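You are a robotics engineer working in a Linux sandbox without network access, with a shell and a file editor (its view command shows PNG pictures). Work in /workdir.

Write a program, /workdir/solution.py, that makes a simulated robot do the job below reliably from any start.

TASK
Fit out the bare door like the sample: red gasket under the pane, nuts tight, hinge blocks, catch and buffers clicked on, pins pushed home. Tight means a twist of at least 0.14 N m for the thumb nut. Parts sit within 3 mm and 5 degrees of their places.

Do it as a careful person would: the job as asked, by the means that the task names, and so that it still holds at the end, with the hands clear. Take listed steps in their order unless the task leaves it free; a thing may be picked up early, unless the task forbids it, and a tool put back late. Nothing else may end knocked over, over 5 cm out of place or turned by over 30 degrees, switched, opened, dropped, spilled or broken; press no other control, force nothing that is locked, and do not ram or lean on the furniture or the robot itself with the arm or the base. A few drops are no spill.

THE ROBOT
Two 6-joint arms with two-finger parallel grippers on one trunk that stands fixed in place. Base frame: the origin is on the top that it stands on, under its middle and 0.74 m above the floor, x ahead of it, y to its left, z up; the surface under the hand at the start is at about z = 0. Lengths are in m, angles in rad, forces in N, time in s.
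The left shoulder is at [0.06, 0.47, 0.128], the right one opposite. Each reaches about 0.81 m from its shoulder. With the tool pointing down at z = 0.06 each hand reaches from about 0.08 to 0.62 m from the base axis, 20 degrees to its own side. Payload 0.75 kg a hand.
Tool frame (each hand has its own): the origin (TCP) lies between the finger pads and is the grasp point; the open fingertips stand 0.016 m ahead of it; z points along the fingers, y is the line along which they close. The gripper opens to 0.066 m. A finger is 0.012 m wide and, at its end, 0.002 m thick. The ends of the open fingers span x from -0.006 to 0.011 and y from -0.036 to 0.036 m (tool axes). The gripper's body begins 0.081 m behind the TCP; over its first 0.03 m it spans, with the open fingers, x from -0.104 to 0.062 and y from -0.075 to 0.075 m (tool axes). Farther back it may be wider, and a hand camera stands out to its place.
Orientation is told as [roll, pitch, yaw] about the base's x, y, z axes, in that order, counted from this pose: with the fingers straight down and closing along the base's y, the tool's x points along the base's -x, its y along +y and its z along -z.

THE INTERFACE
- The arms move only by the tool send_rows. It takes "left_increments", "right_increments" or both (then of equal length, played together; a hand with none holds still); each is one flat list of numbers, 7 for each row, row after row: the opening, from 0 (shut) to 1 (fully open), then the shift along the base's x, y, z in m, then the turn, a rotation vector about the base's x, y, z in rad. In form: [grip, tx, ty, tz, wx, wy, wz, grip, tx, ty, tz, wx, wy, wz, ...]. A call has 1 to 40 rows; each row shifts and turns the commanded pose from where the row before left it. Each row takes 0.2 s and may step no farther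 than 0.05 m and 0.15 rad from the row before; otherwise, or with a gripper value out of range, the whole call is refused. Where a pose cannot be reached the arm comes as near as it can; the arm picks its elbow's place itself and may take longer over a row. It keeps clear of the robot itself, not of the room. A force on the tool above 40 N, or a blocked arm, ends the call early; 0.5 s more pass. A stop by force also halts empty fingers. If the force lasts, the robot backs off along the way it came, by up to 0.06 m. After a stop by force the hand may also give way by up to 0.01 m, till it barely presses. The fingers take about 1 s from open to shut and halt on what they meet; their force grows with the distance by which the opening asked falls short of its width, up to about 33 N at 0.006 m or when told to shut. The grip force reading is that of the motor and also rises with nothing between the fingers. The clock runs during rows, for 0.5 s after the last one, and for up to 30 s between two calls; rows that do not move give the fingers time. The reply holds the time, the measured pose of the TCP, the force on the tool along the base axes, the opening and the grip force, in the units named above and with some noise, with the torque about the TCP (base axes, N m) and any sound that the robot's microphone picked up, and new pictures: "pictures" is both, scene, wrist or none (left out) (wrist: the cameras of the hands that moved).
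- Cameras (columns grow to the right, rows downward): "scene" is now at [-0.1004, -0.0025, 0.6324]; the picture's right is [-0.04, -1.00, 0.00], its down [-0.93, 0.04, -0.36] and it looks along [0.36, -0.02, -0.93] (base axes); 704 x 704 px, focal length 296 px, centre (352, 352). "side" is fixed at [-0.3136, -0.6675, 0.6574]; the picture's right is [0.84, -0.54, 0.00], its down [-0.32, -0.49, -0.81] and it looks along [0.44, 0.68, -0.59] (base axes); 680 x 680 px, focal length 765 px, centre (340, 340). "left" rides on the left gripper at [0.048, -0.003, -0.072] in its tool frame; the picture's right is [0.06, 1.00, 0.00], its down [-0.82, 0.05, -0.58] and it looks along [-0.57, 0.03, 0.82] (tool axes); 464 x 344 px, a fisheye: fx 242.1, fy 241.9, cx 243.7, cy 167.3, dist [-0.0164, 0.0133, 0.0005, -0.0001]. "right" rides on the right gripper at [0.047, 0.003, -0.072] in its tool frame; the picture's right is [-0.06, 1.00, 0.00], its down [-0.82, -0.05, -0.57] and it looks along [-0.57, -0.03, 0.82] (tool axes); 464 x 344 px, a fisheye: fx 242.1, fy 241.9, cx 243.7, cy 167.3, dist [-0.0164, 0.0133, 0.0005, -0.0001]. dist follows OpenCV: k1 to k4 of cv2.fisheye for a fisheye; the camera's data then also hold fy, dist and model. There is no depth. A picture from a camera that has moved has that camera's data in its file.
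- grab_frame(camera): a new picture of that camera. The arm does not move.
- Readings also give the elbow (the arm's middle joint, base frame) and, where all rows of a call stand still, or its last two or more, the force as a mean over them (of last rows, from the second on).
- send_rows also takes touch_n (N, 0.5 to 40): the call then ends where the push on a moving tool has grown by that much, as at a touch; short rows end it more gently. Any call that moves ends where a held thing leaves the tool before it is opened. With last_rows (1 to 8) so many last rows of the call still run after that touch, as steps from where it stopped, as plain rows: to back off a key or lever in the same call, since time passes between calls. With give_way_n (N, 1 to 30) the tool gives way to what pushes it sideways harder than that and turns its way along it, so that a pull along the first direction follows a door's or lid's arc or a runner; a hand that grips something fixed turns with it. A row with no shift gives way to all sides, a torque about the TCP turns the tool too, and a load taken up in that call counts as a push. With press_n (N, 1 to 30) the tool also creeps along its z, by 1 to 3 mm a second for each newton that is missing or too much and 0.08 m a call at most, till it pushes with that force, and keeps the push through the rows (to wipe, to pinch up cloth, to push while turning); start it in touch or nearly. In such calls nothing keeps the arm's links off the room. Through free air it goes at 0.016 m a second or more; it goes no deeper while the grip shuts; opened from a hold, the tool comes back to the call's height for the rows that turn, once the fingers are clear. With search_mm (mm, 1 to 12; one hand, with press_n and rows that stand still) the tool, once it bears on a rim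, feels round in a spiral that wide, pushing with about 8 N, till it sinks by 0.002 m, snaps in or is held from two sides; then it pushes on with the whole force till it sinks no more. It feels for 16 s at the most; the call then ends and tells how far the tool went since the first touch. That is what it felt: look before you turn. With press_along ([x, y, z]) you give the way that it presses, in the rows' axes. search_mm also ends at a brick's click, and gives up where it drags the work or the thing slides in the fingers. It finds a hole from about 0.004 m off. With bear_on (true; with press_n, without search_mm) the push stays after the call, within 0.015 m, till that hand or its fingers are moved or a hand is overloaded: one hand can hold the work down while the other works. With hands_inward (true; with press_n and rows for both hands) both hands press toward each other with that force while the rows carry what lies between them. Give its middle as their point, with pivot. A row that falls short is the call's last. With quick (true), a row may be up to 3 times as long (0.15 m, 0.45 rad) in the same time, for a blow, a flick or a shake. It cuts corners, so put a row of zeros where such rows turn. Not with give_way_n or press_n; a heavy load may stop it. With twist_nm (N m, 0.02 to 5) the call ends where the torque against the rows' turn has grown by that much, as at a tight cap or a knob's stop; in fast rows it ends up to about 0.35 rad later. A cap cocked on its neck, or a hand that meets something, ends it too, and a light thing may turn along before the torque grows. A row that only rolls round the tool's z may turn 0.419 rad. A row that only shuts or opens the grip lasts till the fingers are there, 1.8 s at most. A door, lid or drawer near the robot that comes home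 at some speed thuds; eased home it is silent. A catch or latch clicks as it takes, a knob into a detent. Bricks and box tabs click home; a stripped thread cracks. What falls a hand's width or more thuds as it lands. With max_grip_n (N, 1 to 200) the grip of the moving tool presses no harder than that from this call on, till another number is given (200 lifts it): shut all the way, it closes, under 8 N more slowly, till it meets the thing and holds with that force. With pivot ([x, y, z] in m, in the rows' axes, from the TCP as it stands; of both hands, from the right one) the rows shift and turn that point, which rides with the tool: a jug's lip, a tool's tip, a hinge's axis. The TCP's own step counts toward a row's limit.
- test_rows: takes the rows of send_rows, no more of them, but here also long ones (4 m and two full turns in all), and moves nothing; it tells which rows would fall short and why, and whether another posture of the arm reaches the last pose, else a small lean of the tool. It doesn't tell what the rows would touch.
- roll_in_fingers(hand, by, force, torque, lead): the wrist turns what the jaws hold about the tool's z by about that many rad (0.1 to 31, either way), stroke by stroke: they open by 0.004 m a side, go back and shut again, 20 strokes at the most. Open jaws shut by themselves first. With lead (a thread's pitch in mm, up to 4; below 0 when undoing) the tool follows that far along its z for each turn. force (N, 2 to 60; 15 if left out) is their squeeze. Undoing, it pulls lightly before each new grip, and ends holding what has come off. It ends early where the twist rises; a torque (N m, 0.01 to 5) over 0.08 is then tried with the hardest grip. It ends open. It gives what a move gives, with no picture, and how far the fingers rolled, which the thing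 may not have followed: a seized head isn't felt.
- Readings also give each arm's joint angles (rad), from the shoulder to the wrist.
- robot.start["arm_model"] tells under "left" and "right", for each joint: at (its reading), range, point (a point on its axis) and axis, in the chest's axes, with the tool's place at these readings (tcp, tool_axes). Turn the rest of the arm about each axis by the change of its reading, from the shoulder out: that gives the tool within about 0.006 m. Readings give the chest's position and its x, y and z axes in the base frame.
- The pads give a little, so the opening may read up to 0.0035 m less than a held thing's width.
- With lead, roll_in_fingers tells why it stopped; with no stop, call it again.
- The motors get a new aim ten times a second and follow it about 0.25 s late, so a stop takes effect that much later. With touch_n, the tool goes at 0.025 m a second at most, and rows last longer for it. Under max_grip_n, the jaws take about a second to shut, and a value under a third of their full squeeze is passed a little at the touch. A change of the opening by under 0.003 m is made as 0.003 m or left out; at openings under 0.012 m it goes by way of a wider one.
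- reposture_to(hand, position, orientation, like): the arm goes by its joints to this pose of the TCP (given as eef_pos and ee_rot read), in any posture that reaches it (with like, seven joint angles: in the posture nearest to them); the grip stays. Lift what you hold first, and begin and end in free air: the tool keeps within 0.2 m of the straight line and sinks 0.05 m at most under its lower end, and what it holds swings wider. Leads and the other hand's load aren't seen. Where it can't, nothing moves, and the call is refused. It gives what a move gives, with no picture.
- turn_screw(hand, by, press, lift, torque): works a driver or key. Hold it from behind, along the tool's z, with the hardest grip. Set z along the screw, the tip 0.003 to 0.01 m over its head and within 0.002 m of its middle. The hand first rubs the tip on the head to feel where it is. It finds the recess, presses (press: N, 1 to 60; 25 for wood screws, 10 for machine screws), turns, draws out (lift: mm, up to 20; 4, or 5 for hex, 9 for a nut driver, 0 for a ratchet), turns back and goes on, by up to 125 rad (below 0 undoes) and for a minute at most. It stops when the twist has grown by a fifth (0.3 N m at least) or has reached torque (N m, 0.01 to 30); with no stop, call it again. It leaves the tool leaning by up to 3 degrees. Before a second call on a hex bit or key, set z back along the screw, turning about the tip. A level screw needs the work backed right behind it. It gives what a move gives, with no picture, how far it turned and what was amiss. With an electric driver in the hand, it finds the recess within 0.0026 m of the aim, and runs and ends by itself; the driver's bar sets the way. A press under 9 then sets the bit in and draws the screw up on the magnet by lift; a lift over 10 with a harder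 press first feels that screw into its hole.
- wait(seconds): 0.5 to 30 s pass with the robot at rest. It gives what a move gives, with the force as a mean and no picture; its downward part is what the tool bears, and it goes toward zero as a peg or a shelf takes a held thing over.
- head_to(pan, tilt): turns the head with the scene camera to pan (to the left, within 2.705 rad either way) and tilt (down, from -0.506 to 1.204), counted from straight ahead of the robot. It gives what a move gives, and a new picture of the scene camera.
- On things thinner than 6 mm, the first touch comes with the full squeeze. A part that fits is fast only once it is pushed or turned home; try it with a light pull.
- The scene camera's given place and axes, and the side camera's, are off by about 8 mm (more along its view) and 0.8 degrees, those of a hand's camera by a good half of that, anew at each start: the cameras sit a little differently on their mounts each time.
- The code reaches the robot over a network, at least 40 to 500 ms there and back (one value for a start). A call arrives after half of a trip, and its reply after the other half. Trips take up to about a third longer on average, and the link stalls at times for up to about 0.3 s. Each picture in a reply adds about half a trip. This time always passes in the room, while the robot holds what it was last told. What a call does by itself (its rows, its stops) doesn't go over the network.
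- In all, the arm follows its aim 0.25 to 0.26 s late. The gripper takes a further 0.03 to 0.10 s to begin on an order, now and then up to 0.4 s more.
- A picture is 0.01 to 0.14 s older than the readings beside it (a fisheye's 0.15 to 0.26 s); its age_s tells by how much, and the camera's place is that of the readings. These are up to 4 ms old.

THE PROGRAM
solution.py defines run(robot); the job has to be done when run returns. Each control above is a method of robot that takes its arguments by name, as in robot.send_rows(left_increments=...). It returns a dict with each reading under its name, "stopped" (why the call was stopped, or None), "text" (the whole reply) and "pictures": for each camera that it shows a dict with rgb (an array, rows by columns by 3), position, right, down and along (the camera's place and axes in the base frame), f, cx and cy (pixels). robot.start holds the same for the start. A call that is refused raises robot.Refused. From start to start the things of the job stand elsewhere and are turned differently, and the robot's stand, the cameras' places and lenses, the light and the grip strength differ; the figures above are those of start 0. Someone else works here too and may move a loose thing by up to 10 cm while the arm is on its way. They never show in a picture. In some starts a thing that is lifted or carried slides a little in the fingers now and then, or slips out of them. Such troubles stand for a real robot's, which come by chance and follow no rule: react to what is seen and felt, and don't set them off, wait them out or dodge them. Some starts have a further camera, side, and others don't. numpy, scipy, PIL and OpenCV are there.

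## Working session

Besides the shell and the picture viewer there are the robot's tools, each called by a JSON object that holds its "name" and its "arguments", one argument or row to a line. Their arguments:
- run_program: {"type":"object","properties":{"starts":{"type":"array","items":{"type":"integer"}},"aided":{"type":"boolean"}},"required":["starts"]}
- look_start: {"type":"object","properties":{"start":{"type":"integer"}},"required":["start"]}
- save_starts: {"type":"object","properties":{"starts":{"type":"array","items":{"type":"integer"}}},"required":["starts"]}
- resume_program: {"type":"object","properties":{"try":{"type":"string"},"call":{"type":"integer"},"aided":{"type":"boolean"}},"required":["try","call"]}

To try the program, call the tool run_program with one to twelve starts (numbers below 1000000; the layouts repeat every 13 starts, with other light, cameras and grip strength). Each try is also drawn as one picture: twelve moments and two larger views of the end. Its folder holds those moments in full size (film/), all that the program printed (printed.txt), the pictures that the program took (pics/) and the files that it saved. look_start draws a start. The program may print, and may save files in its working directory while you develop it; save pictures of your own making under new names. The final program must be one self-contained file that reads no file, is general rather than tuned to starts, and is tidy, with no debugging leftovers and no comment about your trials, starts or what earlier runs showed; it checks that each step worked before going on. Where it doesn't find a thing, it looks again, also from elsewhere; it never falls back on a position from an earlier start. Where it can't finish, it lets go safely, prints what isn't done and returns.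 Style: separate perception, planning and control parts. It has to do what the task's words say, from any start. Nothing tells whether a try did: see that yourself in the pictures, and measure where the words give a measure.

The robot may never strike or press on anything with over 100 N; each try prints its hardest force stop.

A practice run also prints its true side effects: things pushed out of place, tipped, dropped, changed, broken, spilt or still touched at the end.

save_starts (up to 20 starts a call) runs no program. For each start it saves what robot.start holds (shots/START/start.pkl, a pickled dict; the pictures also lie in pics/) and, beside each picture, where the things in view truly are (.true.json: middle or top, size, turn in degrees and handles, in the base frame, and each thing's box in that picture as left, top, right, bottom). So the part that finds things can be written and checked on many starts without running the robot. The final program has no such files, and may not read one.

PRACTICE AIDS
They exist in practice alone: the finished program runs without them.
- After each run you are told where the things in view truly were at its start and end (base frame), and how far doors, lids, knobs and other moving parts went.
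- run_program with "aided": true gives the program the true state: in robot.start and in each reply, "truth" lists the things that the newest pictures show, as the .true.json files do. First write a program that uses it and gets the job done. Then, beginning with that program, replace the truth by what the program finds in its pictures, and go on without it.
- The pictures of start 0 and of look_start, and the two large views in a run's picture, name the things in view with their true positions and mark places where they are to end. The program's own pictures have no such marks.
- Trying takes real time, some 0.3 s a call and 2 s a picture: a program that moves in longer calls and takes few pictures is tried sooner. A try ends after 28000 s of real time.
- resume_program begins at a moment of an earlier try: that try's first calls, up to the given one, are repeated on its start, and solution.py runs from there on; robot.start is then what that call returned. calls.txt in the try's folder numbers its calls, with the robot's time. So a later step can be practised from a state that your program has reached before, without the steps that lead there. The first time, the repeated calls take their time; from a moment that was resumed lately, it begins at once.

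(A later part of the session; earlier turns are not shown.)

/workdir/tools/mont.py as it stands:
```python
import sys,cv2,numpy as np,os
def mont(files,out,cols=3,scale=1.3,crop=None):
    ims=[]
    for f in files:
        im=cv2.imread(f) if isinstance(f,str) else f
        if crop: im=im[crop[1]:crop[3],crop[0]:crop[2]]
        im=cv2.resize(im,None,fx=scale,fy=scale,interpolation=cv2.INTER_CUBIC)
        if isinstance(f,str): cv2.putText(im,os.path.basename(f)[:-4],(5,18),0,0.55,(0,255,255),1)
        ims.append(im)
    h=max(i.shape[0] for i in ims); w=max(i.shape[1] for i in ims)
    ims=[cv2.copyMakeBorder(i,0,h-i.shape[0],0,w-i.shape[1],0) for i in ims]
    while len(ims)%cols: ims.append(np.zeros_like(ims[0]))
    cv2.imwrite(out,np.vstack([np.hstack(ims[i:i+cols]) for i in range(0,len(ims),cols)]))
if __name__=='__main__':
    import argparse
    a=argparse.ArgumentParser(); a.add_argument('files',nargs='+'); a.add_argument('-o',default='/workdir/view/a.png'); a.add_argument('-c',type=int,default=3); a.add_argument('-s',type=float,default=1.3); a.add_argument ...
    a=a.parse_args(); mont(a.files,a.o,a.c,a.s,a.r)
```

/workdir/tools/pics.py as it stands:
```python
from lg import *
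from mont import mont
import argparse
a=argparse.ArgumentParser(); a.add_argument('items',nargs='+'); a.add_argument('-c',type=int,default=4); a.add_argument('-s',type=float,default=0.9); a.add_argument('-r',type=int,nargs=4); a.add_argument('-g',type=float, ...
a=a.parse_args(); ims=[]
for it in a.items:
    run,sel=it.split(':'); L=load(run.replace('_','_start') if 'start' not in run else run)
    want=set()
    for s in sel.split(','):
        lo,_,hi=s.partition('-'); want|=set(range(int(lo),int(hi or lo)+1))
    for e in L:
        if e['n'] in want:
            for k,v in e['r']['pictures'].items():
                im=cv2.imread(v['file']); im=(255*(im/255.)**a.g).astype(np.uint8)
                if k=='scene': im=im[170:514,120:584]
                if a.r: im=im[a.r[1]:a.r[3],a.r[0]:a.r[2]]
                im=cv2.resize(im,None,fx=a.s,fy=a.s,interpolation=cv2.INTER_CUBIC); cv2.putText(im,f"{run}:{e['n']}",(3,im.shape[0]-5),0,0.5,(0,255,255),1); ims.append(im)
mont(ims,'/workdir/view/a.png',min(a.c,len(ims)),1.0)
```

{"name": "run_program", "arguments": {
  "starts": [160,161,162,163,164,165,166,167,168,169,170,171]
}}

```text
start 160: the program ran to its end; ended at 2001 s after 1332 calls; force stops 0; side effects: none; picture: runs/037_start160/film.png
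truly, at the start (base frame, m): bare housing door middle [0.151, 0.055, 0.016], turned -98.0 degrees; window gasket middle [0.231, 0.344, 0.018], turned -115.0 degrees; laser window pane middle [0.307, 0.308, 0.019], turned -115.0 degrees; glazing bar middle [0.014, 0.3, 0.004], turned -120.0 degrees; glazing bar middle [0.092, 0.283, 0.004], turned -99.0 degrees; hinge pin middle [0.335, -0.18, 0.02], turned 64.0 degrees; hinge pin middle [0.364, -0.209, 0.02], turned 52.0 degrees; thumb nut middle [0.007, -0.105, 0.007], turned -89.0 degrees; thumb nut middle [0.053, -0.116, 0.007], turned -79.0 degrees; thumb nut middle [-0.002, -0.158, 0.007], turned -116.0 degrees; thumb nut middle [-0.007, -0.321, 0.007], turned -84.0 degrees; hinge block middle [0.293, -0.094, 0.016], turned -91.0 degrees; hinge block middle [0.191, -0.191, 0.016], turned -103.0 degrees; magnetic catch middle [0.149, -0.247, 0.009], turned -112.0 degrees; rubber buffer middle [0.033, -0.067, 0.009], turned -82.0 degrees; rubber buffer middle [0.076, -0.221, 0.009], turned -125.0 degrees
truly, at the end (base frame, m): bare housing door middle [0.161, 0.062, 0.016], turned -98.0 degrees; window gasket middle [0.161, 0.061, 0.004], turned -99.0 degrees; laser window pane middle [0.162, 0.061, 0.009], turned -99.0 degrees; glazing bar middle [0.131, 0.066, 0.016], turned -99.0 degrees; glazing bar middle [0.192, 0.056, 0.016], turned -99.0 degrees; hinge pin middle [0.198, -0.044, 0.026], turned -8.0 degrees; hinge pin middle [0.227, 0.152, 0.026], turned -8.0 degrees; thumb nut middle [0.136, 0.102, 0.027], turned 68.0 degrees; thumb nut middle [0.197, 0.093, 0.027], turned 134.0 degrees; thumb nut middle [0.125, 0.03, 0.027], turned 17.0 degrees; thumb nut middle [0.187, 0.021, 0.027], turned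 80.0 degrees; hinge block middle [0.198, -0.043, 0.018], turned -98.0 degrees; hinge block middle [0.227, 0.151, 0.018], turned 82.0 degrees; magnetic catch middle [0.105, 0.07, 0.011], turned -98.0 degrees; rubber buffer middle [0.125, 0.172, 0.011], turned -21.0 degrees; rubber buffer middle [0.177, 0.164, 0.011], turned -24.0 degrees
The pane at (0, 0) mm on the door: the left hand was stopped: stopped in row 18 (left hand): the held thing left the tool; the commanded pose is now the measured one.
The pane at (0, 0) mm on the door: the pane has left the hand.
The pane at (0, 0) mm on the door: the left hand was stopped: stopped in row 6 (left hand): the held thing left the tool; the commanded pose is now the measured one.
The pane at (0, 0) mm on the door: the pane has left the hand.
The door is fitted out.

start 161: the program ran to its end; ended at 1425 s after 864 calls; force stops 0; side effects: none; picture: runs/037_start161/film.png
truly, at the start (base frame, m): bare housing door middle [0.158, -0.026, 0.016], turned -102.0 degrees; window gasket middle [0.163, 0.233, 0.018], turned -89.0 degrees; laser window pane middle [0.247, 0.234, 0.019], turned -89.0 degrees; glazing bar middle [-0.01, 0.268, 0.004], turned -103.0 degrees; glazing bar middle [0.066, 0.194, 0.004], turned -116.0 degrees; hinge pin middle [0.239, -0.252, 0.02], turned 99.0 degrees; hinge pin middle [0.279, -0.259, 0.02], turned 87.0 degrees; thumb nut middle [0.027, -0.113, 0.007], turned -99.0 degrees; thumb nut middle [0.01, -0.215, 0.007], turned -74.0 degrees; thumb nut middle [0.046, -0.283, 0.007], turned -98.0 degrees; thumb nut middle [0.044, -0.34, 0.007], turned -54.0 degrees; hinge block middle [0.137, -0.194, 0.016], turned -62.0 degrees; hinge block middle [0.185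, -0.303, 0.016], turned -100.0 degrees; magnetic catch middle [0.149, -0.367, 0.009], turned -80.0 degrees; rubber buffer middle [0.052, -0.194, 0.009], turned -73.0 degrees; rubber buffer middle [0.039, -0.149, 0.009], turned -84.0 degrees
truly, at the end (base frame, m): bare housing door middle [0.151, -0.033, 0.016], turned -101.0 degrees; window gasket middle [0.152, -0.034, 0.004], turned -100.0 degrees; laser window pane middle [0.152, -0.034, 0.009], turned -101.0 degrees; glazing bar middle [0.122, -0.028, 0.016], turned -101.0 degrees; glazing bar middle [0.181, -0.04, 0.016], turned -101.0 degrees; hinge pin middle [0.221, 0.054, 0.026], turned 169.0 degrees; hinge pin middle [0.184, -0.14, 0.026], turned 169.0 degrees; thumb nut middle [0.175, -0.075, 0.027], turned 46.0 degrees; thumb nut middle [0.114, -0.063, 0.027], turned 111.0 degrees; thumb nut middle [0.127, 0.008, 0.027], turned 73.0 degrees; thumb nut middle [0.188, -0.004, 0.027], turned 63.0 degrees; hinge block middle [0.22, 0.053, 0.018], turned -101.0 degrees; hinge block middle [0.185, -0.139, 0.018], turned -101.0 degrees; magnetic catch middle [0.095, -0.023, 0.011], turned 80.0 degrees; rubber buffer middle [0.132, -0.136, 0.011], turned 18.0 degrees; rubber buffer middle [0.17, 0.069, 0.011], turned -162.0 degrees
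The door is fitted out.

start 162: the program ran to its end; ended at 1948 s after 1322 calls; force stops 0; side effects: none; picture: runs/037_start162/film.png
truly, at the start (base frame, m): bare housing door middle [0.199, 0.06, 0.016], turned -112.0 degrees; window gasket middle [0.289, 0.321, 0.018], turned -97.0 degrees; laser window pane middle [0.373, 0.311, 0.019], turned -97.0 degrees; glazing bar middle [0.007, 0.197, 0.004], turned -94.0 degrees; glazing bar middle [0.154, 0.271, 0.004], turned -101.0 degrees; hinge pin middle [0.349, -0.175, 0.02], turned 87.0 degrees; hinge pin middle [0.387, -0.191, 0.02], turned 75.0 degrees; thumb nut middle [-0.018, -0.175, 0.007], turned -96.0 degrees; thumb nut middle [0.052, -0.199, 0.007], turned -105.0 degrees; thumb nut middle [0.042, -0.257, 0.007], turned -116.0 degrees; thumb nut middle [-0.003, -0.351, 0.007], turned -76.0 degrees; hinge block middle [0.27, -0.173, 0.016], turned -120.0 degrees; hinge block middle [0.149, -0.12, 0.016], turned -125.0 degrees; magnetic catch middle [0.144, -0.255, 0.009], turned -77.0 degrees; rubber buffer middle [0.161, -0.181, 0.009], turned -102.0 degrees; rubber buffer middle [0.207, -0.184, 0.009], turned -120.0 degrees
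truly, at the end (base frame, m): bare housing door middle [0.183, 0.078, 0.016], turned -111.0 degrees; window gasket middle [0.183, 0.079, 0.004], turned -112.0 degrees; laser window pane middle [0.183, 0.079, 0.009], turned -112.0 degrees; glazing bar middle [0.155, 0.09, 0.016], turned -111.0 degrees; glazing bar middle [0.212, 0.067, 0.016], turned -111.0 degrees; hinge pin middle [0.267, 0.152, 0.026], turned -21.0 degrees; hinge pin middle [0.195, -0.033, 0.026], turned -21.0 degrees; thumb nut middle [0.141, 0.056, 0.027], turned -27.0 degrees; thumb nut middle [0.167, 0.123, 0.027], turned 57.0 degrees; thumb nut middle [0.225, 0.101, 0.027], turned 115.0 degrees; thumb nut middle [0.199, 0.034, 0.027], turned -135.0 degrees; hinge block middle [0.267, 0.151, 0.018], turned 69.0 degrees; hinge block middle [0.196, -0.032, 0.018], turned -111.0 degrees; magnetic catch middle [0.13, 0.099, 0.011], turned -111.0 degrees; rubber buffer middle [0.221, 0.175, 0.011], turned -3.0 degrees; rubber buffer middle [0.097, 0.0, 0.011], turned -7.0 degrees
The door is fitted out.

start 163: the program ran to its end; ended at 1664 s after 950 calls; force stops 0; side effects: none; picture: runs/037_start163/film.png
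truly, at the start (base frame, m): bare housing door middle [0.217, 0.053, 0.016], turned -79.0 degrees; window gasket middle [0.211, 0.304, 0.018], turned -79.0 degrees; laser window pane middle [0.293, 0.32, 0.019], turned -79.0 degrees; glazing bar middle [0.005, 0.224, 0.004], turned -88.0 degrees; glazing bar middle [0.046, 0.191, 0.004], turned -92.0 degrees; hinge pin middle [0.284, -0.216, 0.02], turned 107.0 degrees; hinge pin middle [0.325, -0.218, 0.02], turned 95.0 degrees; thumb nut middle [0.02, -0.096, 0.007], turned -90.0 degrees; thumb nut middle [0.061, -0.215, 0.007], turned -86.0 degrees; thumb nut middle [-0.017, -0.194, 0.007], turned -90.0 degrees; thumb nut middle [0.057, -0.268, 0.007], turned -93.0 degrees; hinge block middle [0.171, -0.15, 0.016], turned -99.0 degrees; hinge block middle [0.134, -0.157, 0.016], turned -99.0 degrees; magnetic catch middle [0.203, -0.335, 0.009], turned -111.0 degrees; rubber buffer middle [0.058, -0.15, 0.009], turned -94.0 degrees; rubber buffer middle [0.139, -0.246, 0.009], turned -118.0 degrees
truly, at the end (base frame, m): bare housing door middle [0.206, 0.049, 0.016], turned -81.0 degrees; window gasket middle [0.206, 0.049, 0.004], turned -81.0 degrees; laser window pane middle [0.206, 0.048, 0.009], turned -81.0 degrees; glazing bar middle [0.176, 0.045, 0.016], turned -81.0 degrees; glazing bar middle [0.238, 0.053, 0.016], turned -81.0 degrees; hinge pin middle [0.242, 0.154, 0.026], turned 9.0 degrees; hinge pin middle [0.273, -0.041, 0.026], turned -172.0 degrees; thumb nut middle [0.231, 0.089, 0.027], turned -75.0 degrees; thumb nut middle [0.243, 0.018, 0.027], turned 26.0 degrees; thumb nut middle [0.17, 0.08, 0.027], turned -17.0 degrees; thumb nut middle [0.182, 0.009, 0.027], turned 113.0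 degrees; hinge block middle [0.273, -0.04, 0.018], turned -81.0 degrees; hinge block middle [0.242, 0.154, 0.018], turned -81.0 degrees; magnetic catch middle [0.15, 0.04, 0.011], turned -81.0 degrees; rubber buffer middle [0.19, 0.152, 0.011], turned 158.0 degrees; rubber buffer middle [0.172, -0.062, 0.011], turned -49.0 degrees
The door is fitted out.

start 164: the program ran to its end; ended at 1443 s after 820 calls; force stops 0; side effects: none; picture: runs/037_start164/film.png
truly, at the start (base frame, m): bare housing door middle [0.201, 0.033, 0.016], turned -122.0 degrees; window gasket middle [0.194, 0.303, 0.018], turned -108.0 degrees; laser window pane middle [0.273, 0.277, 0.019], turned -108.0 degrees; glazing bar middle [0.01, 0.211, 0.004], turned -107.0 degrees; glazing bar middle [0.077, 0.305, 0.004], turned -102.0 degrees; hinge pin middle [0.259, -0.259, 0.02], turned 86.0 degrees; hinge pin middle [0.296, -0.276, 0.02], turned 74.0 degrees; thumb nut middle [0.022, -0.103, 0.007], turned -103.0 degrees; thumb nut middle [0.119, -0.151, 0.007], turned -70.0 degrees; thumb nut middle [0.033, -0.255, 0.007], turned -81.0 degrees; thumb nut middle [0.016, -0.294, 0.007], turned -91.0 degrees; hinge block middle [0.153, -0.22, 0.016], turned -57.0 degrees; hinge block middle [0.172, -0.275, 0.016], turned -67.0 degrees; magnetic catch middle [0.184, -0.348, 0.009], turned -64.0 degrees; rubber buffer middle [0.192, -0.171, 0.009], turned -74.0 degrees; rubber buffer middle [-0.017, -0.18, 0.009], turned -113.0 degrees
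truly, at the end (base frame, m): bare housing door middle [0.195, 0.024, 0.016], turned -120.0 degrees; window gasket middle [0.196, 0.024, 0.004], turned -120.0 degrees; laser window pane middle [0.196, 0.024, 0.009], turned -120.0 degrees; glazing bar middle [0.223, 0.008, 0.016], turned -120.0 degrees; glazing bar middle [0.169, 0.039, 0.016], turned -120.0 degrees; hinge pin middle [0.191, -0.087, 0.026], turned 150.0 degrees; hinge pin middle [0.29, 0.084, 0.026], turned -31.0 degrees; thumb nut middle [0.187, 0.071, 0.027], turned 177.0 degrees; thumb nut middle [0.151, 0.009, 0.027], turned 149.0 degrees; thumb nut middle [0.24, 0.04, 0.027], turned 101.0 degrees; thumb nut middle [0.204, -0.023, 0.027], turned 12.0 degrees; hinge block middle [0.191, -0.087, 0.018], turned -121.0 degrees; hinge block middle [0.29, 0.083, 0.018], turned 59.0 degrees; magnetic catch middle [0.146, 0.053, 0.011], turned -121.0 degrees; rubber buffer middle [0.143, -0.066, 0.011], turned 35.0 degrees; rubber buffer middle [0.203, 0.14, 0.011], turned -79.0 degrees
The door is fitted out.

start 165: the program ran to its end; ended at 1892 s after 1120 calls; force stops 0; side effects: none; picture: runs/037_start165/film.png
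truly, at the start (base frame, m): bare housing door middle [0.194, 0.028, 0.016], turned -82.0 degrees; window gasket middle [0.218, 0.357, 0.018], turned -97.0 degrees; laser window pane middle [0.302, 0.347, 0.019], turned -97.0 degrees; glazing bar middle [-0.017, 0.337, 0.004], turned -96.0 degrees; glazing bar middle [0.068, 0.259, 0.004], turned -60.0 degrees; hinge pin middle [0.277, -0.197, 0.02], turned 89.0 degrees; hinge pin middle [0.315, -0.211, 0.02], turned 77.0 degrees; thumb nut middle [0.043, -0.085, 0.007], turned -72.0 degrees; thumb nut middle [0.029, -0.158, 0.007], turned -73.0 degrees; thumb nut middle [0.008, -0.213, 0.007], turned -117.0 degrees; thumb nut middle [0.032, -0.255, 0.007], turned -84.0 degrees; hinge block middle [0.147, -0.147, 0.016], turned -105.0 degrees; hinge block middle [0.173, -0.195, 0.016], turned -98.0 degrees; magnetic catch middle [0.263, -0.339, 0.009], turned -59.0 degrees; rubber buffer middle [-0.005, -0.091, 0.009], turned -122.0 degrees; rubber buffer middle [0.091, -0.156, 0.009], turned -101.0 degrees
truly, at the end (base frame, m): bare housing door middle [0.187, 0.013, 0.016], turned -85.0 degrees; window gasket middle [0.187, 0.013, 0.004], turned -86.0 degrees; laser window pane middle [0.187, 0.013, 0.009], turned -86.0 degrees; glazing bar middle [0.218, 0.016, 0.016], turned -86.0 degrees; glazing bar middle [0.156, 0.011, 0.016], turned 94.0 degrees; hinge pin middle [0.246, -0.081, 0.026], turned -175.0 degrees; hinge pin middle [0.231, 0.116, 0.026], turned 5.0 degrees; thumb nut middle [0.153, 0.046, 0.027], turned 48.0 degrees; thumb nut middle [0.215, 0.051, 0.027], turned -87.0 degrees; thumb nut middle [0.221, -0.02, 0.027], turned -19.0 degrees; thumb nut middle [0.159, -0.025, 0.027], turned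 -108.0 degrees; hinge block middle [0.246, -0.081, 0.018], turned -85.0 degrees; hinge block middle [0.231, 0.115, 0.018], turned -85.0 degrees; magnetic catch middle [0.13, 0.008, 0.011], turned -85.0 degrees; rubber buffer middle [0.127, 0.113, 0.011], turned -162.0 degrees; rubber buffer middle [0.195, -0.091, 0.011], turned -168.0 degrees
The glazing bar at (0, -31) mm on the door: the left hand was stopped: stopped in row 5 (left hand): the held thing left the tool; the commanded pose is now the measured one.
The glazing bar at (0, -31) mm on the door: the glazing bar has left the hand.
The door is fitted out.

start 166: the program ran to its end; ended at 1652 s after 899 calls; force stops 0; side effects: none; picture: runs/037_start166/film.png
truly, at the start (base frame, m): bare housing door middle [0.184, 0.044, 0.016], turned -115.0 degrees; window gasket middle [0.205, 0.355, 0.018], turned -83.0 degrees; laser window pane middle [0.288, 0.366, 0.019], turned -83.0 degrees; glazing bar middle [-0.008, 0.319, 0.004], turned -92.0 degrees; glazing bar middle [0.082, 0.286, 0.004], turned -50.0 degrees; hinge pin middle [0.246, -0.182, 0.02], turned 123.0 degrees; hinge pin middle [0.286, -0.173, 0.02], turned 111.0 degrees; thumb nut middle [0.038, -0.145, 0.007], turned -95.0 degrees; thumb nut middle [0.006, -0.191, 0.007], turned -92.0 degrees; thumb nut middle [0.055, -0.247, 0.007], turned -55.0 degrees; thumb nut middle [0.029, -0.291, 0.007], turned -106.0 degrees; hinge block middle [0.177, -0.163, 0.016], turned -85.0 degrees; hinge block middle [0.163, -0.227, 0.016], turned -112.0 degrees; magnetic catch middle [0.275, -0.313, 0.009], turned -65.0 degrees; rubber buffer middle [-0.004, -0.121, 0.009], turned -57.0 degrees; rubber buffer middle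 [0.116, -0.158, 0.009], turned -114.0 degrees
truly, at the end (base frame, m): bare housing door middle [0.179, 0.033, 0.016], turned -116.0 degrees; window gasket middle [0.179, 0.032, 0.004], turned -116.0 degrees; laser window pane middle [0.179, 0.032, 0.009], turned -116.0 degrees; glazing bar middle [0.151, 0.046, 0.016], turned -116.0 degrees; glazing bar middle [0.207, 0.02, 0.016], turned -116.0 degrees; hinge pin middle [0.182, -0.079, 0.026], turned -26.0 degrees; hinge pin middle [0.269, 0.099, 0.026], turned -27.0 degrees; thumb nut middle [0.167, 0.079, 0.027], turned 23.0 degrees; thumb nut middle [0.223, 0.051, 0.027], turned -118.0 degrees; thumb nut middle [0.135, 0.014, 0.027], turned -81.0 degrees; thumb nut middle [0.191, -0.013, 0.027], turned 66.0 degrees; hinge block middle [0.183, -0.078, 0.018], turned -116.0 degrees; hinge block middle [0.269, 0.098, 0.018], turned 63.0 degrees; magnetic catch middle [0.128, 0.058, 0.011], turned 64.0 degrees; rubber buffer middle [0.087, -0.038, 0.011], turned -110.0 degrees; rubber buffer middle [0.225, 0.126, 0.011], turned 7.0 degrees
The door is fitted out.

start 167: the program ran to its end; ended at 435 s after 752 calls; force stops 1, the hardest at 56 N; side effects: none; picture: runs/037_start167/film.png
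truly, at the start (base frame, m): bare housing door middle [0.166, 0.041, 0.016], turned -73.0 degrees; window gasket middle [0.195, 0.307, 0.018], turned -61.0 degrees; laser window pane middle [0.269, 0.348, 0.019], turned -61.0 degrees; glazing bar middle [-0.008, 0.219, 0.004], turned -86.0 degrees; glazing bar middle [0.051, 0.32, 0.004], turned -106.0 degrees; hinge pin middle [0.247, -0.197, 0.02], turned 106.0 degrees; hinge pin middle [0.288, -0.2, 0.02], turned 94.0 degrees; thumb nut middle [-0.016, -0.152, 0.007], turned -109.0 degrees; thumb nut middle [0.049, -0.13, 0.007], turned -111.0 degrees; thumb nut middle [0.027, -0.219, 0.007], turned -93.0 degrees; thumb nut middle [-0.012, -0.25, 0.007], turned -73.0 degrees; hinge block middle [0.132, -0.176, 0.016], turned -104.0 degrees; hinge block middle [0.185, -0.136, 0.016], turned -116.0 degrees; magnetic catch middle [0.036, -0.313, 0.009], turned -65.0 degrees; rubber buffer middle [0.177, -0.2, 0.009], turned -124.0 degrees; rubber buffer middle [0.078, -0.186, 0.009], turned -74.0 degrees
truly, at the end (base frame, m): bare housing door middle [0.166, 0.041, 0.016], turned -73.0 degrees; window gasket middle [0.167, 0.04, 0.004], turned -73.0 degrees; laser window pane middle [0.166, 0.04, 0.009], turned -73.0 degrees; glazing bar middle [-0.009, 0.221, 0.004], turned -85.0 degrees; glazing bar middle [0.109, 0.351, 0.008], turned -142.0 degrees; hinge pin middle [0.247, -0.197, 0.02], turned 106.0 degrees; hinge pin middle [0.288, -0.2, 0.02], turned 94.0 degrees; thumb nut middle [-0.016, -0.152, 0.007], turned -109.0 degrees; thumb nut middle [0.049, -0.13, 0.007], turned -111.0 degrees; thumb nut middle [0.027, -0.219, 0.007], turned -93.0 degrees; thumb nut middle [-0.012, -0.25, 0.007],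 turned -73.0 degrees; hinge block middle [0.132, -0.176, 0.016], turned -104.0 degrees; hinge block middle [0.185, -0.136, 0.016], turned -116.0 degrees; magnetic catch middle [0.036, -0.313, 0.009], turned -65.0 degrees; rubber buffer middle [0.177, -0.2, 0.009], turned -124.0 degrees; rubber buffer middle [0.078, -0.186, 0.009], turned -74.0 degrees
The glazing bar at (0, 31) mm on the door: the left hand cannot lay it on the pane.
The glazing bar at (0, 31) mm on the door: the left hand cannot lay it on the pane.
The glazing bar at (0, 31) mm on the door: the left hand was stopped: stopped in row 4 (left hand): the force on the tool passed its limit at 56 N (the readings are from after the stop); the commanded pose is now the measured one.
The glazing bar at (0, 31) mm on the door: the left hand cannot lay it on the pane.
The glazing bar at (0, 31) mm on the door: the left hand cannot lay it on the pane.
The glazing bar at (0, 31) mm on the door: the left hand was stopped: stopped in row 5 (left hand): the held thing left the tool; the commanded pose is now the measured one.
The glazing bar at (0, 31) mm on the door: the glazing bar has left the hand.
The glazing bar at (0, 31) mm on the door: the glazing bar is out of the left hand's reach.
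The glazing bar at (0, 31) mm on the door: the glazing bar is out of the left hand's reach.
The glazing bar at (0, 31) mm on the door: the glazing bar is out of the left hand's reach.
The glazing bar at (0, 31) mm on the door: the glazing bar is out of the left hand's reach.
The glazing bar at (0, 31) mm on the door: the glazing bar is out of the left hand's reach.
The glazing bar at (0, 31) mm on the door: the glazing bar is out of the left hand's reach.
The glazing bar at (0, 31) mm on the door: the glazing bar is out of the left hand's reach.
Stopped: the glazing bar at (0, 31) mm on the door could not be fitted.
Not done: glazing bar at (0, 31) mm on the door; glazing bar at (0, -31) mm on the door; thumb nut at (36, 31) mm on the door; thumb nut at (36, -31) mm on the door; thumb nut at (-36, 31) mm on the door; thumb nut at (-36, -31) mm on the door; hinge block at (-98, 52) mm on the door; hinge block at (98, 52) mm on the door; catch at (0, -57) mm on the door; buffer at (104, 0) mm on the door; buffer at (104, -52) mm on the door; buffer at (-104, 0) mm on the door; buffer at (-104, -52) mm on the door; hinge pin at (-80, 52) mm on the door; hinge pin at (80, 52) mm on the door

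start 168: the program ran to its end; ended at 2077 s after 1399 calls; force stops 0; side effects: none; picture: runs/037_start168/film.png
truly, at the start (base frame, m): bare housing door middle [0.198, 0.048, 0.016], turned -94.0 degrees; window gasket middle [0.261, 0.327, 0.018], turned -67.0 degrees; laser window pane middle [0.339, 0.36, 0.019], turned -67.0 degrees; glazing bar middle [0.127, 0.271, 0.004], turned -88.0 degrees; glazing bar middle [0.057, 0.183, 0.004], turned -72.0 degrees; hinge pin middle [0.234, -0.192, 0.02], turned 134.0 degrees; hinge pin middle [0.272, -0.176, 0.02], turned 122.0 degrees; thumb nut middle [0.081, -0.096, 0.007], turned -68.0 degrees; thumb nut middle [0.026, -0.106, 0.007], turned -104.0 degrees; thumb nut middle [0.036, -0.185, 0.007], turned -86.0 degrees; thumb nut middle [0.049, -0.336, 0.007], turned -88.0 degrees; hinge block middle [0.152, -0.194, 0.016], turned -103.0 degrees; hinge block middle [0.151, -0.24, 0.016], turned -102.0 degrees; magnetic catch middle [0.132, -0.361, 0.009], turned -71.0 degrees; rubber buffer middle [0.063, -0.058, 0.009], turned -107.0 degrees; rubber buffer middle [-0.006, -0.155, 0.009], turned -62.0 degrees
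truly, at the end (base frame, m): bare housing door middle [0.187, 0.055, 0.016], turned -97.0 degrees; window gasket middle [0.187, 0.055, 0.004], turned -97.0 degrees; laser window pane middle [0.187, 0.055, 0.009], turned -97.0 degrees; glazing bar middle [0.218, 0.051, 0.016], turned -97.0 degrees; glazing bar middle [0.156, 0.059, 0.016], turned -98.0 degrees; hinge pin middle [0.226, -0.049, 0.026], turned 173.0 degrees; hinge pin middle [0.251, 0.147, 0.026], turned -7.0 degrees; thumb nut middle [0.152, 0.024, 0.027], turned -62.0 degrees; thumb nut middle [0.222, 0.087, 0.027], turned -120.0 degrees; thumb nut middle [0.213, 0.016, 0.027], turned 35.0 degrees; thumb nut middle [0.161, 0.095, 0.027], turned -123.0 degrees; hinge block middle [0.251, 0.146, 0.018], turned -97.0 degrees; hinge block middle [0.226, -0.048, 0.018], turned -97.0 degrees; magnetic catch middle [0.13, 0.063, 0.011], turned 83.0 degrees; rubber buffer middle [0.148, 0.165, 0.011], turned -51.0 degrees; rubber buffer middle [0.174, -0.048, 0.011], turned -99.0 degrees
The door is fitted out.

start 169: the program ran to its end; ended at 2657 s after 1589 calls; force stops 0; side effects: none; picture: runs/037_start169/film.png
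truly, at the start (base frame, m): bare housing door middle [0.207, -0.029, 0.016], turned -96.0 degrees; window gasket middle [0.307, 0.232, 0.018], turned -62.0 degrees; laser window pane middle [0.381, 0.272, 0.019], turned -62.0 degrees; glazing bar middle [0.019, 0.29, 0.004], turned -99.0 degrees; glazing bar middle [0.138, 0.234, 0.004], turned -97.0 degrees; hinge pin middle [0.298, -0.264, 0.02], turned 106.0 degrees; hinge pin middle [0.339, -0.267, 0.02], turned 94.0 degrees; thumb nut middle [-0.011, -0.111, 0.007], turned -58.0 degrees; thumb nut middle [0.054, -0.254, 0.007], turned -83.0 degrees; thumb nut middle [0.057, -0.203, 0.007], turned -127.0 degrees; thumb nut middle [-0.004, -0.26, 0.007], turned -123.0 degrees; hinge block middle [0.061, -0.106, 0.016], turned -89.0 degrees; hinge block middle [0.161, -0.287, 0.016], turned -116.0 degrees; magnetic catch middle [0.141, -0.368, 0.009], turned -59.0 degrees; rubber buffer middle [0.126, -0.227, 0.009], turned -89.0 degrees; rubber buffer middle [0.102, -0.271, 0.009], turned -64.0 degrees
truly, at the end (base frame, m): bare housing door middle [0.196, -0.02, 0.016], turned -89.0 degrees; window gasket middle [0.195, -0.02, 0.004], turned -89.0 degrees; laser window pane middle [0.196, -0.02, 0.009], turned -89.0 degrees; glazing bar middle [0.165, -0.021, 0.016], turned -90.0 degrees; glazing bar middle [0.227, -0.02, 0.016], turned -90.0 degrees; hinge pin middle [0.244, 0.039, 0.007], turned 4.0 degrees; hinge pin middle [0.246, 0.079, 0.026], turned 1.0 degrees; thumb nut middle [0.164, 0.015, 0.027], turned 117.0 degrees; thumb nut middle [0.165, -0.057, 0.027], turned -95.0 degrees; thumb nut middle [0.227, -0.056, 0.027], turned -32.0 degrees; thumb nut middle [0.226, 0.016, 0.027], turned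 -154.0 degrees; hinge block middle [0.246, 0.079, 0.018], turned -89.0 degrees; hinge block middle [0.249, -0.117, 0.018], turned -89.0 degrees; magnetic catch middle [0.139, -0.021, 0.011], turned 90.0 degrees; rubber buffer middle [0.197, -0.124, 0.011], turned -171.0 degrees; rubber buffer middle [0.194, 0.084, 0.011], turned -167.0 degrees
The hinge pin at (-80, 52) mm on the door: the hinge pin has left the hand.
The hinge pin at (-80, 52) mm on the door: the hinge pin is not where it was seen.
The hinge pin at (80, 52) mm on the door: the hinge pin is not where it was seen.
The hinge pin at (80, 52) mm on the door: the hinge pin is not where it was seen.
The hinge pin at (80, 52) mm on the door: no loose hinge pin is to be found.
The hinge pin at (80, 52) mm on the door: the hinge pin is not where it was seen.
The hinge pin at (80, 52) mm on the door: the hinge pin is not where it was seen.
The hinge pin at (80, 52) mm on the door: the hinge pin is not where it was seen.
The hinge pin at (80, 52) mm on the door: the hinge pin is not where it was seen.
The hinge pin at (80, 52) mm on the door: the hinge pin is not where it was seen.
The hinge pin at (80, 52) mm on the door: the hinge pin is not where it was seen.
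The hinge pin at (80, 52) mm on the door: the hinge pin is not where it was seen.
The hinge pin at (80, 52) mm on the door: no loose hinge pin is to be found.
The hinge pin at (80, 52) mm on the door: the hinge pin is not where it was seen.
The hinge pin at (80, 52) mm on the door: the hinge pin is not where it was seen.
The hinge pin at (80, 52) mm on the door: the hinge pin is not where it was seen.
Stopped: the hinge pin at (80, 52) mm on the door could not be fitted.
Not done: hinge pin at (80, 52) mm on the door

start 170: the program ran to its end; ended at 1982 s after 1144 calls; force stops 0; side effects: none; picture: runs/037_start170/film.png
truly, at the start (base frame, m): bare housing door middle [0.194, 0.075, 0.016], turned -111.0 degrees; window gasket middle [0.233, 0.345, 0.018], turned -91.0 degrees; laser window pane middle [0.317, 0.343, 0.019], turned -91.0 degrees; glazing bar middle [0.01, 0.279, 0.004], turned -107.0 degrees; glazing bar middle [0.124, 0.332, 0.004], turned -63.0 degrees; hinge pin middle [0.248, -0.2, 0.02], turned 70.0 degrees; hinge pin middle [0.28, -0.226, 0.02], turned 58.0 degrees; thumb nut middle [0.047, -0.167, 0.007], turned -96.0 degrees; thumb nut middle [0.049, -0.08, 0.007], turned -113.0 degrees; thumb nut middle [0.041, -0.209, 0.007], turned -115.0 degrees; thumb nut middle [0.028, -0.311, 0.007], turned -110.0 degrees; hinge block middle [0.236, -0.096, 0.016], turned -83.0 degrees; hinge block middle [0.153, -0.207, 0.016], turned -87.0 degrees; magnetic catch middle [0.149, -0.34, 0.009], turned -97.0 degrees; rubber buffer middle [0.105, -0.095, 0.009], turned -55.0 degrees; rubber buffer middle [0.091, -0.222, 0.009], turned -83.0 degrees
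truly, at the end (base frame, m): bare housing door middle [0.184, 0.077, 0.016], turned -109.0 degrees; window gasket middle [0.184, 0.077, 0.004], turned -109.0 degrees; laser window pane middle [0.184, 0.077, 0.009], turned -109.0 degrees; glazing bar middle [0.214, 0.067, 0.016], turned -109.0 degrees; glazing bar middle [0.155, 0.087, 0.016], turned -110.0 degrees; hinge pin middle [0.266, 0.153, 0.026], turned 160.0 degrees; hinge pin middle [0.201, -0.033, 0.026], turned 161.0 degrees; thumb nut middle [0.143, 0.053, 0.027], turned -100.0 degrees; thumb nut middle [0.225, 0.101, 0.027], turned -164.0 degrees; thumb nut middle [0.167, 0.121, 0.027], turned -140.0 degrees; thumb nut middle [0.202, 0.033, 0.027], turned -135.0 degrees; hinge block middle [0.201, -0.033, 0.018], turned -109.0 degrees; hinge block middle [0.266, 0.152, 0.018], turned 70.0 degrees; magnetic catch middle [0.13, 0.096, 0.011], turned -109.0 degrees; rubber buffer middle [0.101, -0.004, 0.011], turned -158.0 degrees; rubber buffer middle [0.15, -0.021, 0.011], turned -102.0 degrees
The door is fitted out.

start 171: the program ran to its end; ended at 1618 s after 910 calls; force stops 0; side effects: none; picture: runs/037_start171/film.png
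truly, at the start (base frame, m): bare housing door middle [0.177, 0.019, 0.016], turned -71.0 degrees; window gasket middle [0.174, 0.273, 0.018], turned -97.0 degrees; laser window pane middle [0.257, 0.262, 0.019], turned -97.0 degrees; glazing bar middle [0.005, 0.163, 0.004], turned -100.0 degrees; glazing bar middle [0.092, 0.256, 0.004], turned -95.0 degrees; hinge pin middle [0.291, -0.256, 0.02], turned 118.0 degrees; hinge pin middle [0.332, -0.25, 0.02], turned 106.0 degrees; thumb nut middle [0.03, -0.164, 0.007], turned -88.0 degrees; thumb nut middle [0.003, -0.247, 0.007], turned -105.0 degrees; thumb nut middle [0.06, -0.219, 0.007], turned -75.0 degrees; thumb nut middle [-0.013, -0.293, 0.007], turned -64.0 degrees; hinge block middle [0.202, -0.168, 0.016], turned -113.0 degrees; hinge block middle [0.216, -0.302, 0.016], turned -86.0 degrees; magnetic catch middle [0.169, -0.273, 0.009], turned -75.0 degrees; rubber buffer middle [0.018, -0.079, 0.009], turned -99.0 degrees; rubber buffer middle [0.122, -0.178, 0.009], turned -109.0 degrees
truly, at the end (base frame, m): bare housing door middle [0.17, 0.012, 0.016], turned -75.0 degrees; window gasket middle [0.17, 0.013, 0.004], turned -75.0 degrees; laser window pane middle [0.17, 0.012, 0.009], turned -75.0 degrees; glazing bar middle [0.201, 0.02, 0.016], turned -75.0 degrees; glazing bar middle [0.141, 0.004, 0.016], turned -75.0 degrees; hinge pin middle [0.246, -0.07, 0.026], turned 15.0 degrees; hinge pin middle [0.195, 0.121, 0.026], turned -165.0 degrees; thumb nut middle [0.131, 0.039, 0.027], turned 109.0 degrees; thumb nut middle [0.149, -0.03, 0.027], turned 69.0 degrees; thumb nut middle [0.191, 0.055, 0.027], turned 133.0 degrees; thumb nut middle [0.209, -0.014, 0.027], turned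 12.0 degrees; hinge block middle [0.245, -0.069, 0.018], turned -75.0 degrees; hinge block middle [0.195, 0.12, 0.018], turned 105.0 degrees; magnetic catch middle [0.115, -0.002, 0.011], turned 105.0 degrees; rubber buffer middle [0.143, 0.113, 0.011], turned 109.0 degrees; rubber buffer middle [0.146, -0.102, 0.011], turned -32.0 degrees
The door is fitted out.
```

```bash
cd /workdir; grep -n "TAKE\|TROUBLE\|grasp turn\|gripped\|PLACE\|locate\|tilt\|held" runs/037_start167/notes.txt | sed -n '1,200p' | cut -c1-210 | tail -n +18 | head -90
```

```text
51:[64 141s]   locate pane wood sur 0 share 1.00 65/65 3/3 66/66 30/30 [ 0.2 -0.4  0.0  0.0  0.0  1.5]
54:[67 146s]   gripped w 50.8 miss [ 1.1 -0.2  0.9 -2.6 -4.5 10.3] F [ 0.9 -0.1  3.3]
55:[68 147s]   held | sur 2 share 1.00 [ 0.2 -0.1  0.7 -5.2 -2.2  8.8] | sur 1 share 1.00 [ 0.2 -0.1  0.8 -5.1 -1.9  8.8] w 50.8
56:[69 147s] PLACE left pane at (0, 0) mm on the door
58:[71 154s]   held | sur 0 share 0.76 [ 0.1 -0.0 -0.1  0.4  0.0 -0.0] | sur 0 share 0.74 [ 0.0 -0.0 -0.6  0.3  0.3 -0.7] w 50.8
60:[72 156s]   held | sur 1 share 0.73 [ 0.1  0.0 -0.1 -0.3  2.8 -1.4] | sur 0 share 0.72 [ 0.0  0.0 -0.5 -0.4  3.5 -2.2] w 50.8
62:[74 159s]   enter [ 0.0  0.0] at [ 0.3  0.3  2.6] tilt [-5.5 -7.5  2.4] F [-0.8  0.9  1.1]
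67:[78 165s] TAKE left glazing bar [  50.2  318.6    0.0]
68:[80 170s]   tilt sur 3 share 0.99 131/131 137/139 27/28 | sur 1 share 0.99 129/129 136/138 27/28 [ 4.2  0.1 -1.7 32.8 71.4  3.0]
69:[80 170s]   locate glazing bar mat sur 2 share 0.99 131/131 137/140 27/28 [ 1.1  3.0  0.0  0.0  0.0  4.6]
70:[85 170s]   grasp turn 180 lean 0.3 at 0 0 crowd 0.00 1
71:[86 174s]   tilt NONE | NONE 
72:[86 174s]   locate glazing bar mat NONE [ 0.0  0.0  0.0  0.0  0.0  0.0]
73:[106 182s]   tilt sur 0 share 0.99 47/45 28/28 11/11 72/75 | sur 0 share 0.99 47/46 28/28 11/11 72/74 [  0.5  -0.2  -1.5 -49.0  39.9   0.1]
74:[106 182s]   locate glazing bar mat sur 0 share 0.99 47/45 28/28 11/11 72/75 [-0.0  0.5  0.0  0.0  0.0  6.6]
75:[144 182s]   grasp turn 180 lean 0.6 at -42 0 crowd 0.00 1
76:[145 197s]   tilt sur 0 share 0.99 43/43 11/11 28/28 11/11 70/72 | sur 0 share 0.99 44/44 11/11 28/28 11/11 71/73 [-0.1  0.7 -2.2 -6.7 35.3  1.8]
77:[145 197s]   locate glazing bar mat sur 0 share 0.99 43/43 11/11 28/28 11/11 70/72 [-0.8  0.2  0.0  0.0  0.0  3.4]
80:[149 203s]   gripped w 19.1 miss [ 0.1 -0.1  0.6  4.3 -0.8  0.2] F [-0.5 -1.2  1.6]
81:[151 205s]   held | sur 7 share 0.76 [-2.4  0.4 -1.5 -2.9 15.8 25.5] | sur 21 share 0.94 [ -9.8  -1.0 -13.5  -5.2 439.1 -23.9] w 19.1
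83:[151 205s] TROUBLE the left hand cannot lay it on the pane 
84:[153 207s]   held | sur 0 share 0.81 [-0.0  0.0 -0.1 -0.0  1.0 -0.3] | sur 1 share 0.96 [ 4.2 -0.0 -3.6 -3.1 23.0 -0.6] w 19.1
86:[153 207s] TROUBLE the left hand cannot lay it on the pane 
87:[154 209s]   held | sur 0 share 0.97 [ 0.0 -0.0 -0.0 -2.1  0.2  0.3] | sur 0 share 0.97 [ 0.4 -0.0 -1.2 -4.5  8.0  0.3] w 19.1
89:[158 214s] TROUBLE the left hand was stopped: stopped in row 4 (left hand): the force on the tool passed its limit at 56 N (the readings are from after the stop); the commanded pose is now the measured one 
90:[160 217s]   held | sur 28 share 0.70 [  0.8  -0.7   0.2   7.8 -11.5 -16.5] | sur 24 share 0.98 [   1.2   -0.9    7.5   15.9 -255.0  -22.9] w 19.4
92:[165 219s] TROUBLE the left hand cannot lay it on the pane 
93:[166 222s]   held | sur 0 share 0.95 [-0.0 -0.0  0.0  0.8  0.2  0.8] | sur 0 share 0.96 [-0.4 -0.0  2.2  3.0 -7.6  0.8] w 19.4
94:[169 222s] TROUBLE the left hand cannot lay it on the pane 
95:[170 225s]   held | sur 0 share 0.96 [ 0.0  0.0  0.0  0.3  0.1 -0.1] | sur 0 share 0.97 [ -0.4   0.0   2.3   1.2 -10.4   0.3] w 19.1
96:[173 228s]   > send_rows STOP:stopped in row 5 (left hand): the held thing left the tool; the commanded pose is now the measured one stopped in row 5 (left hand): the held thing left the tool; the commanded 
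97:[173 228s] TROUBLE the left hand was stopped: stopped in row 5 (left hand): the held thing left the tool; the commanded pose is now the measured one 
98:[175 231s]   held | NONE  | NONE  w 0.0
99:[175 231s] TROUBLE the glazing bar has left the hand 
100:[175 231s] TAKE left glazing bar [  75.5  300.0    0.0]
101:[178 235s]   tilt sur 0 share 0.99 72/72 28/28 90/91 | sur 5 share 1.00 71/71 28/28 88/88 [   2.1   -1.8    3.7 -339.7   11.2    8.0]
102:[178 235s]   locate glazing bar mat sur 0 share 0.99 72/72 28/28 90/91 [ 0.5  1.0  0.0  0.0  0.0  6.0]
103:[258 235s] TROUBLE the glazing bar is out of the left hand's reach 
104:[258 235s] TAKE left glazing bar [  75.5  300.0    0.0]
105:[260 263s]   tilt sur 0 share 1.00 78/78 28/28 98/98 | sur 6 share 1.00 76/76 28/28 95/95 [   2.4   -2.0    4.5 -351.3   30.4    4.0]
106:[260 263s]   locate glazing bar mat sur 0 share 1.00 78/78 28/28 98/98 [ 0.7  1.0  0.0  0.0  0.0  0.1]
107:[340 263s] TROUBLE the glazing bar is out of the left hand's reach 
108:[340 263s] TAKE left glazing bar [  75.5  300.0    0.0]
109:[342 291s]   tilt sur 0 share 1.01 66/65 28/28 84/84 | sur 5 share 1.00 65/65 28/28 82/82 [   1.9   -1.8    3.4 -308.8  -12.2   -1.0]
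110:[342 291s]   locate glazing bar mat sur 0 share 1.01 66/65 28/28 84/84 [ 0.5  0.8  0.0  0.0  0.0  0.2]
111:[422 291s] TROUBLE the glazing bar is out of the left hand's reach 
112:[422 291s] TAKE left glazing bar [  75.5  300.0    0.0]
113:[424 319s]   tilt sur 0 share 1.00 72/72 28/28 91/91 | sur 5 share 1.00 71/71 28/28 88/88 [   2.0   -2.1    4.2 -329.6    8.7    0.4]
114:[424 319s]   locate glazing bar mat sur 0 share 1.00 72/72 28/28 91/91 [ 0.5  0.7  0.0  0.0  0.0 -1.4]
115:[504 319s] TROUBLE the glazing bar is out of the left hand's reach 
116:[504 319s] TAKE left glazing bar [  75.5  300.0    0.0]
117:[506 347s]   tilt sur 0 share 1.00 70/70 28/28 89/89 | sur 6 share 1.00 68/68 28/28 86/86 [   2.3   -1.9    4.4 -344.2   11.3    7.0]
118:[506 347s]   locate glazing bar mat sur 0 share 1.00 70/70 28/28 89/89 [ 0.6  1.0  0.0  0.0  0.0  4.7]
119:[586 347s] TROUBLE the glazing bar is out of the left hand's reach 
120:[586 347s] TAKE left glazing bar [  75.5  300.0    0.0]
121:[588 375s]   tilt sur 0 share 1.00 74/74 28/28 93/93 | sur 5 share 1.01 73/73 28/28 91/90 [   2.3   -1.9    4.6 -336.6    7.0    4.9]
122:[588 375s]   locate glazing bar mat sur 0 share 0.99 74/74 28/28 93/94 [ 0.6  0.9  0.0  0.0  0.0  3.1]
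123:[668 375s] TROUBLE the glazing bar is out of the left hand's reach 
124:[668 375s] TAKE left glazing bar [  75.5  300.0    0.0]
125:[670 403s]   tilt sur 0 share 0.99 68/68 28/28 86/87 | sur 5 share 0.99 67/67 28/28 84/85 [   2.2   -2.0    3.8 -320.4    1.1   -1.9]
126:[670 403s]   locate glazing bar mat sur 0 share 0.99 68/68 28/28 86/87 [ 0.8  0.9  0.0  0.0  0.0 -2.5]
127:[750 403s] TROUBLE the glazing bar is out of the left hand's reach 
```

View /workdir/runs/037_start167/film.png

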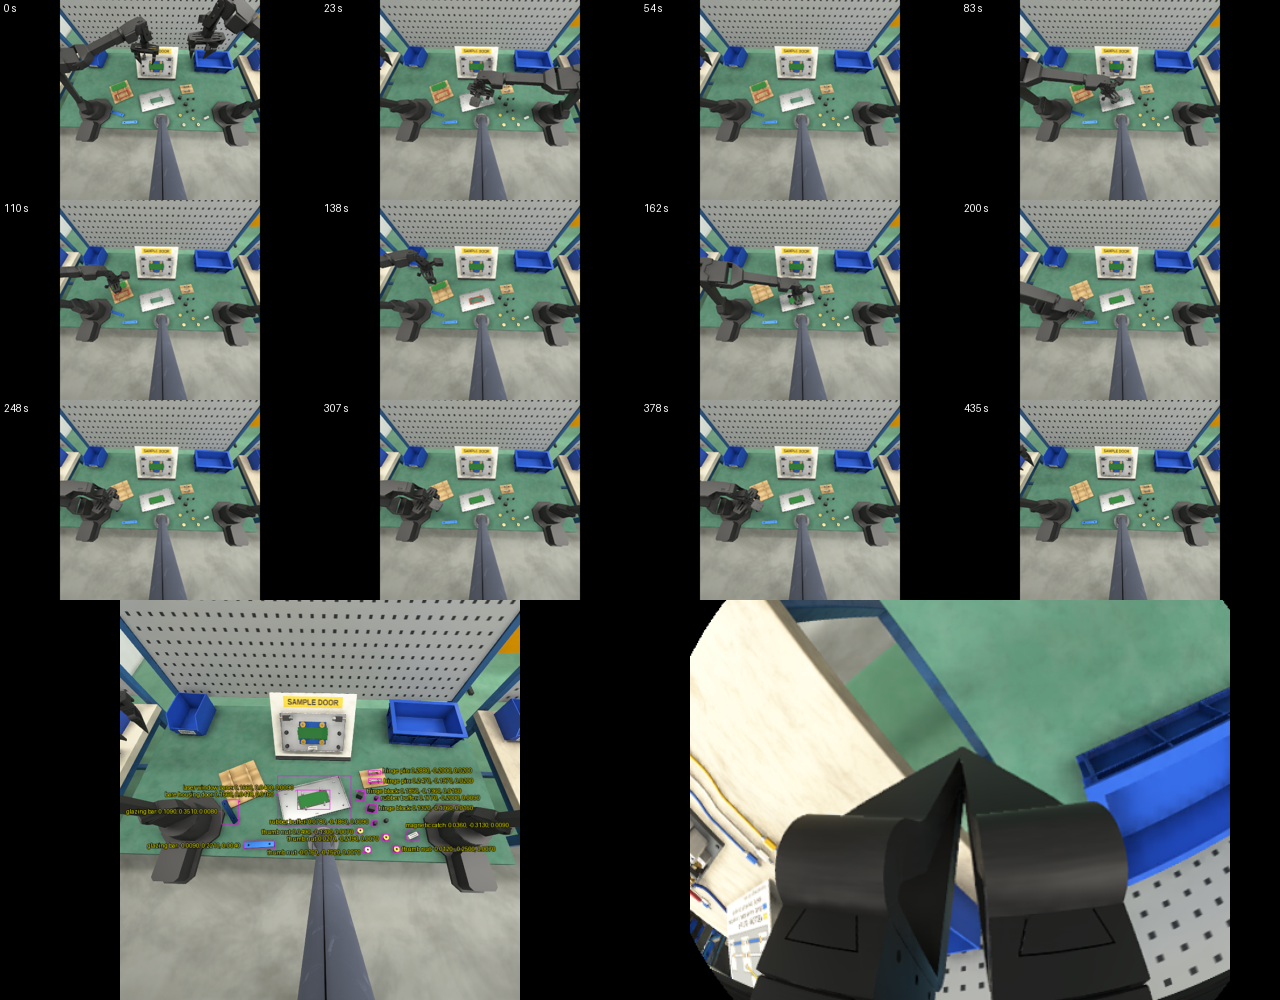

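```bash
cd /workdir; sed -n 67,100p runs/037_start167/notes.txt | cut -c1-230; ./py tools/pics.py 037_167:80,86,106,145,151,153,154,160,166,170,175,178 -s 0.8 -c 4
```

```text
[78 165s] TAKE left glazing bar [  50.2  318.6    0.0]
[80 170s]   tilt sur 3 share 0.99 131/131 137/139 27/28 | sur 1 share 0.99 129/129 136/138 27/28 [ 4.2  0.1 -1.7 32.8 71.4  3.0]
[80 170s]   locate glazing bar mat sur 2 share 0.99 131/131 137/140 27/28 [ 1.1  3.0  0.0  0.0  0.0  4.6]
[85 170s]   grasp turn 180 lean 0.3 at 0 0 crowd 0.00 1
[86 174s]   tilt NONE | NONE 
[86 174s]   locate glazing bar mat NONE [ 0.0  0.0  0.0  0.0  0.0  0.0]
[106 182s]   tilt sur 0 share 0.99 47/45 28/28 11/11 72/75 | sur 0 share 0.99 47/46 28/28 11/11 72/74 [  0.5  -0.2  -1.5 -49.0  39.9   0.1]
[106 182s]   locate glazing bar mat sur 0 share 0.99 47/45 28/28 11/11 72/75 [-0.0  0.5  0.0  0.0  0.0  6.6]
[144 182s]   grasp turn 180 lean 0.6 at -42 0 crowd 0.00 1
[145 197s]   tilt sur 0 share 0.99 43/43 11/11 28/28 11/11 70/72 | sur 0 share 0.99 44/44 11/11 28/28 11/11 71/73 [-0.1  0.7 -2.2 -6.7 35.3  1.8]
[145 197s]   locate glazing bar mat sur 0 share 0.99 43/43 11/11 28/28 11/11 70/72 [-0.8  0.2  0.0  0.0  0.0  3.4]
[148 201s]     descend -0.6 F [ 0.4 -1.0  2.2]
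[149 203s]   pinch w 19.1
[149 203s]   gripped w 19.1 miss [ 0.1 -0.1  0.6  4.3 -0.8  0.2] F [-0.5 -1.2  1.6]
[151 205s]   held | sur 7 share 0.76 [-2.4  0.4 -1.5 -2.9 15.8 25.5] | sur 21 share 0.94 [ -9.8  -1.0 -13.5  -5.2 439.1 -23.9] w 19.1
[151 205s]   SLID
[151 205s] TROUBLE the left hand cannot lay it on the pane 
[153 207s]   held | sur 0 share 0.81 [-0.0  0.0 -0.1 -0.0  1.0 -0.3] | sur 1 share 0.96 [ 4.2 -0.0 -3.6 -3.1 23.0 -0.6] w 19.1
[153 207s]   SLID
[153 207s] TROUBLE the left hand cannot lay it on the pane 
[154 209s]   held | sur 0 share 0.97 [ 0.0 -0.0 -0.0 -2.1  0.2  0.3] | sur 0 share 0.97 [ 0.4 -0.0 -1.2 -4.5  8.0  0.3] w 19.1
[158 214s]   > send_rows STOP:stopped in row 4 (left hand): the force on the tool passed its limit at 56 N (the readings are from after the stop); the commanded pose is now the measured one stopped in row 4 (left hand): the force 
[158 214s] TROUBLE the left hand was stopped: stopped in row 4 (left hand): the force on the tool passed its limit at 56 N (the readings are from after the stop); the commanded pose is now the measured one 
[160 217s]   held | sur 28 share 0.70 [  0.8  -0.7   0.2   7.8 -11.5 -16.5] | sur 24 share 0.98 [   1.2   -0.9    7.5   15.9 -255.0  -22.9] w 19.4
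[160 217s]   SLID
[165 219s] TROUBLE the left hand cannot lay it on the pane 
[166 222s]   held | sur 0 share 0.95 [-0.0 -0.0  0.0  0.8  0.2  0.8] | sur 0 share 0.96 [-0.4 -0.0  2.2  3.0 -7.6  0.8] w 19.4
[169 222s] TROUBLE the left hand cannot lay it on the pane 
[170 225s]   held | sur 0 share 0.96 [ 0.0  0.0  0.0  0.3  0.1 -0.1] | sur 0 share 0.97 [ -0.4   0.0   2.3   1.2 -10.4   0.3] w 19.1
[173 228s]   > send_rows STOP:stopped in row 5 (left hand): the held thing left the tool; the commanded pose is now the measured one stopped in row 5 (left hand): the held thing left the tool; the commanded pose is now the measure
[173 228s] TROUBLE the left hand was stopped: stopped in row 5 (left hand): the held thing left the tool; the commanded pose is now the measured one 
[175 231s]   held | NONE  | NONE  w 0.0
[175 231s] TROUBLE the glazing bar has left the hand 
[175 231s] TAKE left glazing bar [  75.5  300.0    0.0]
```

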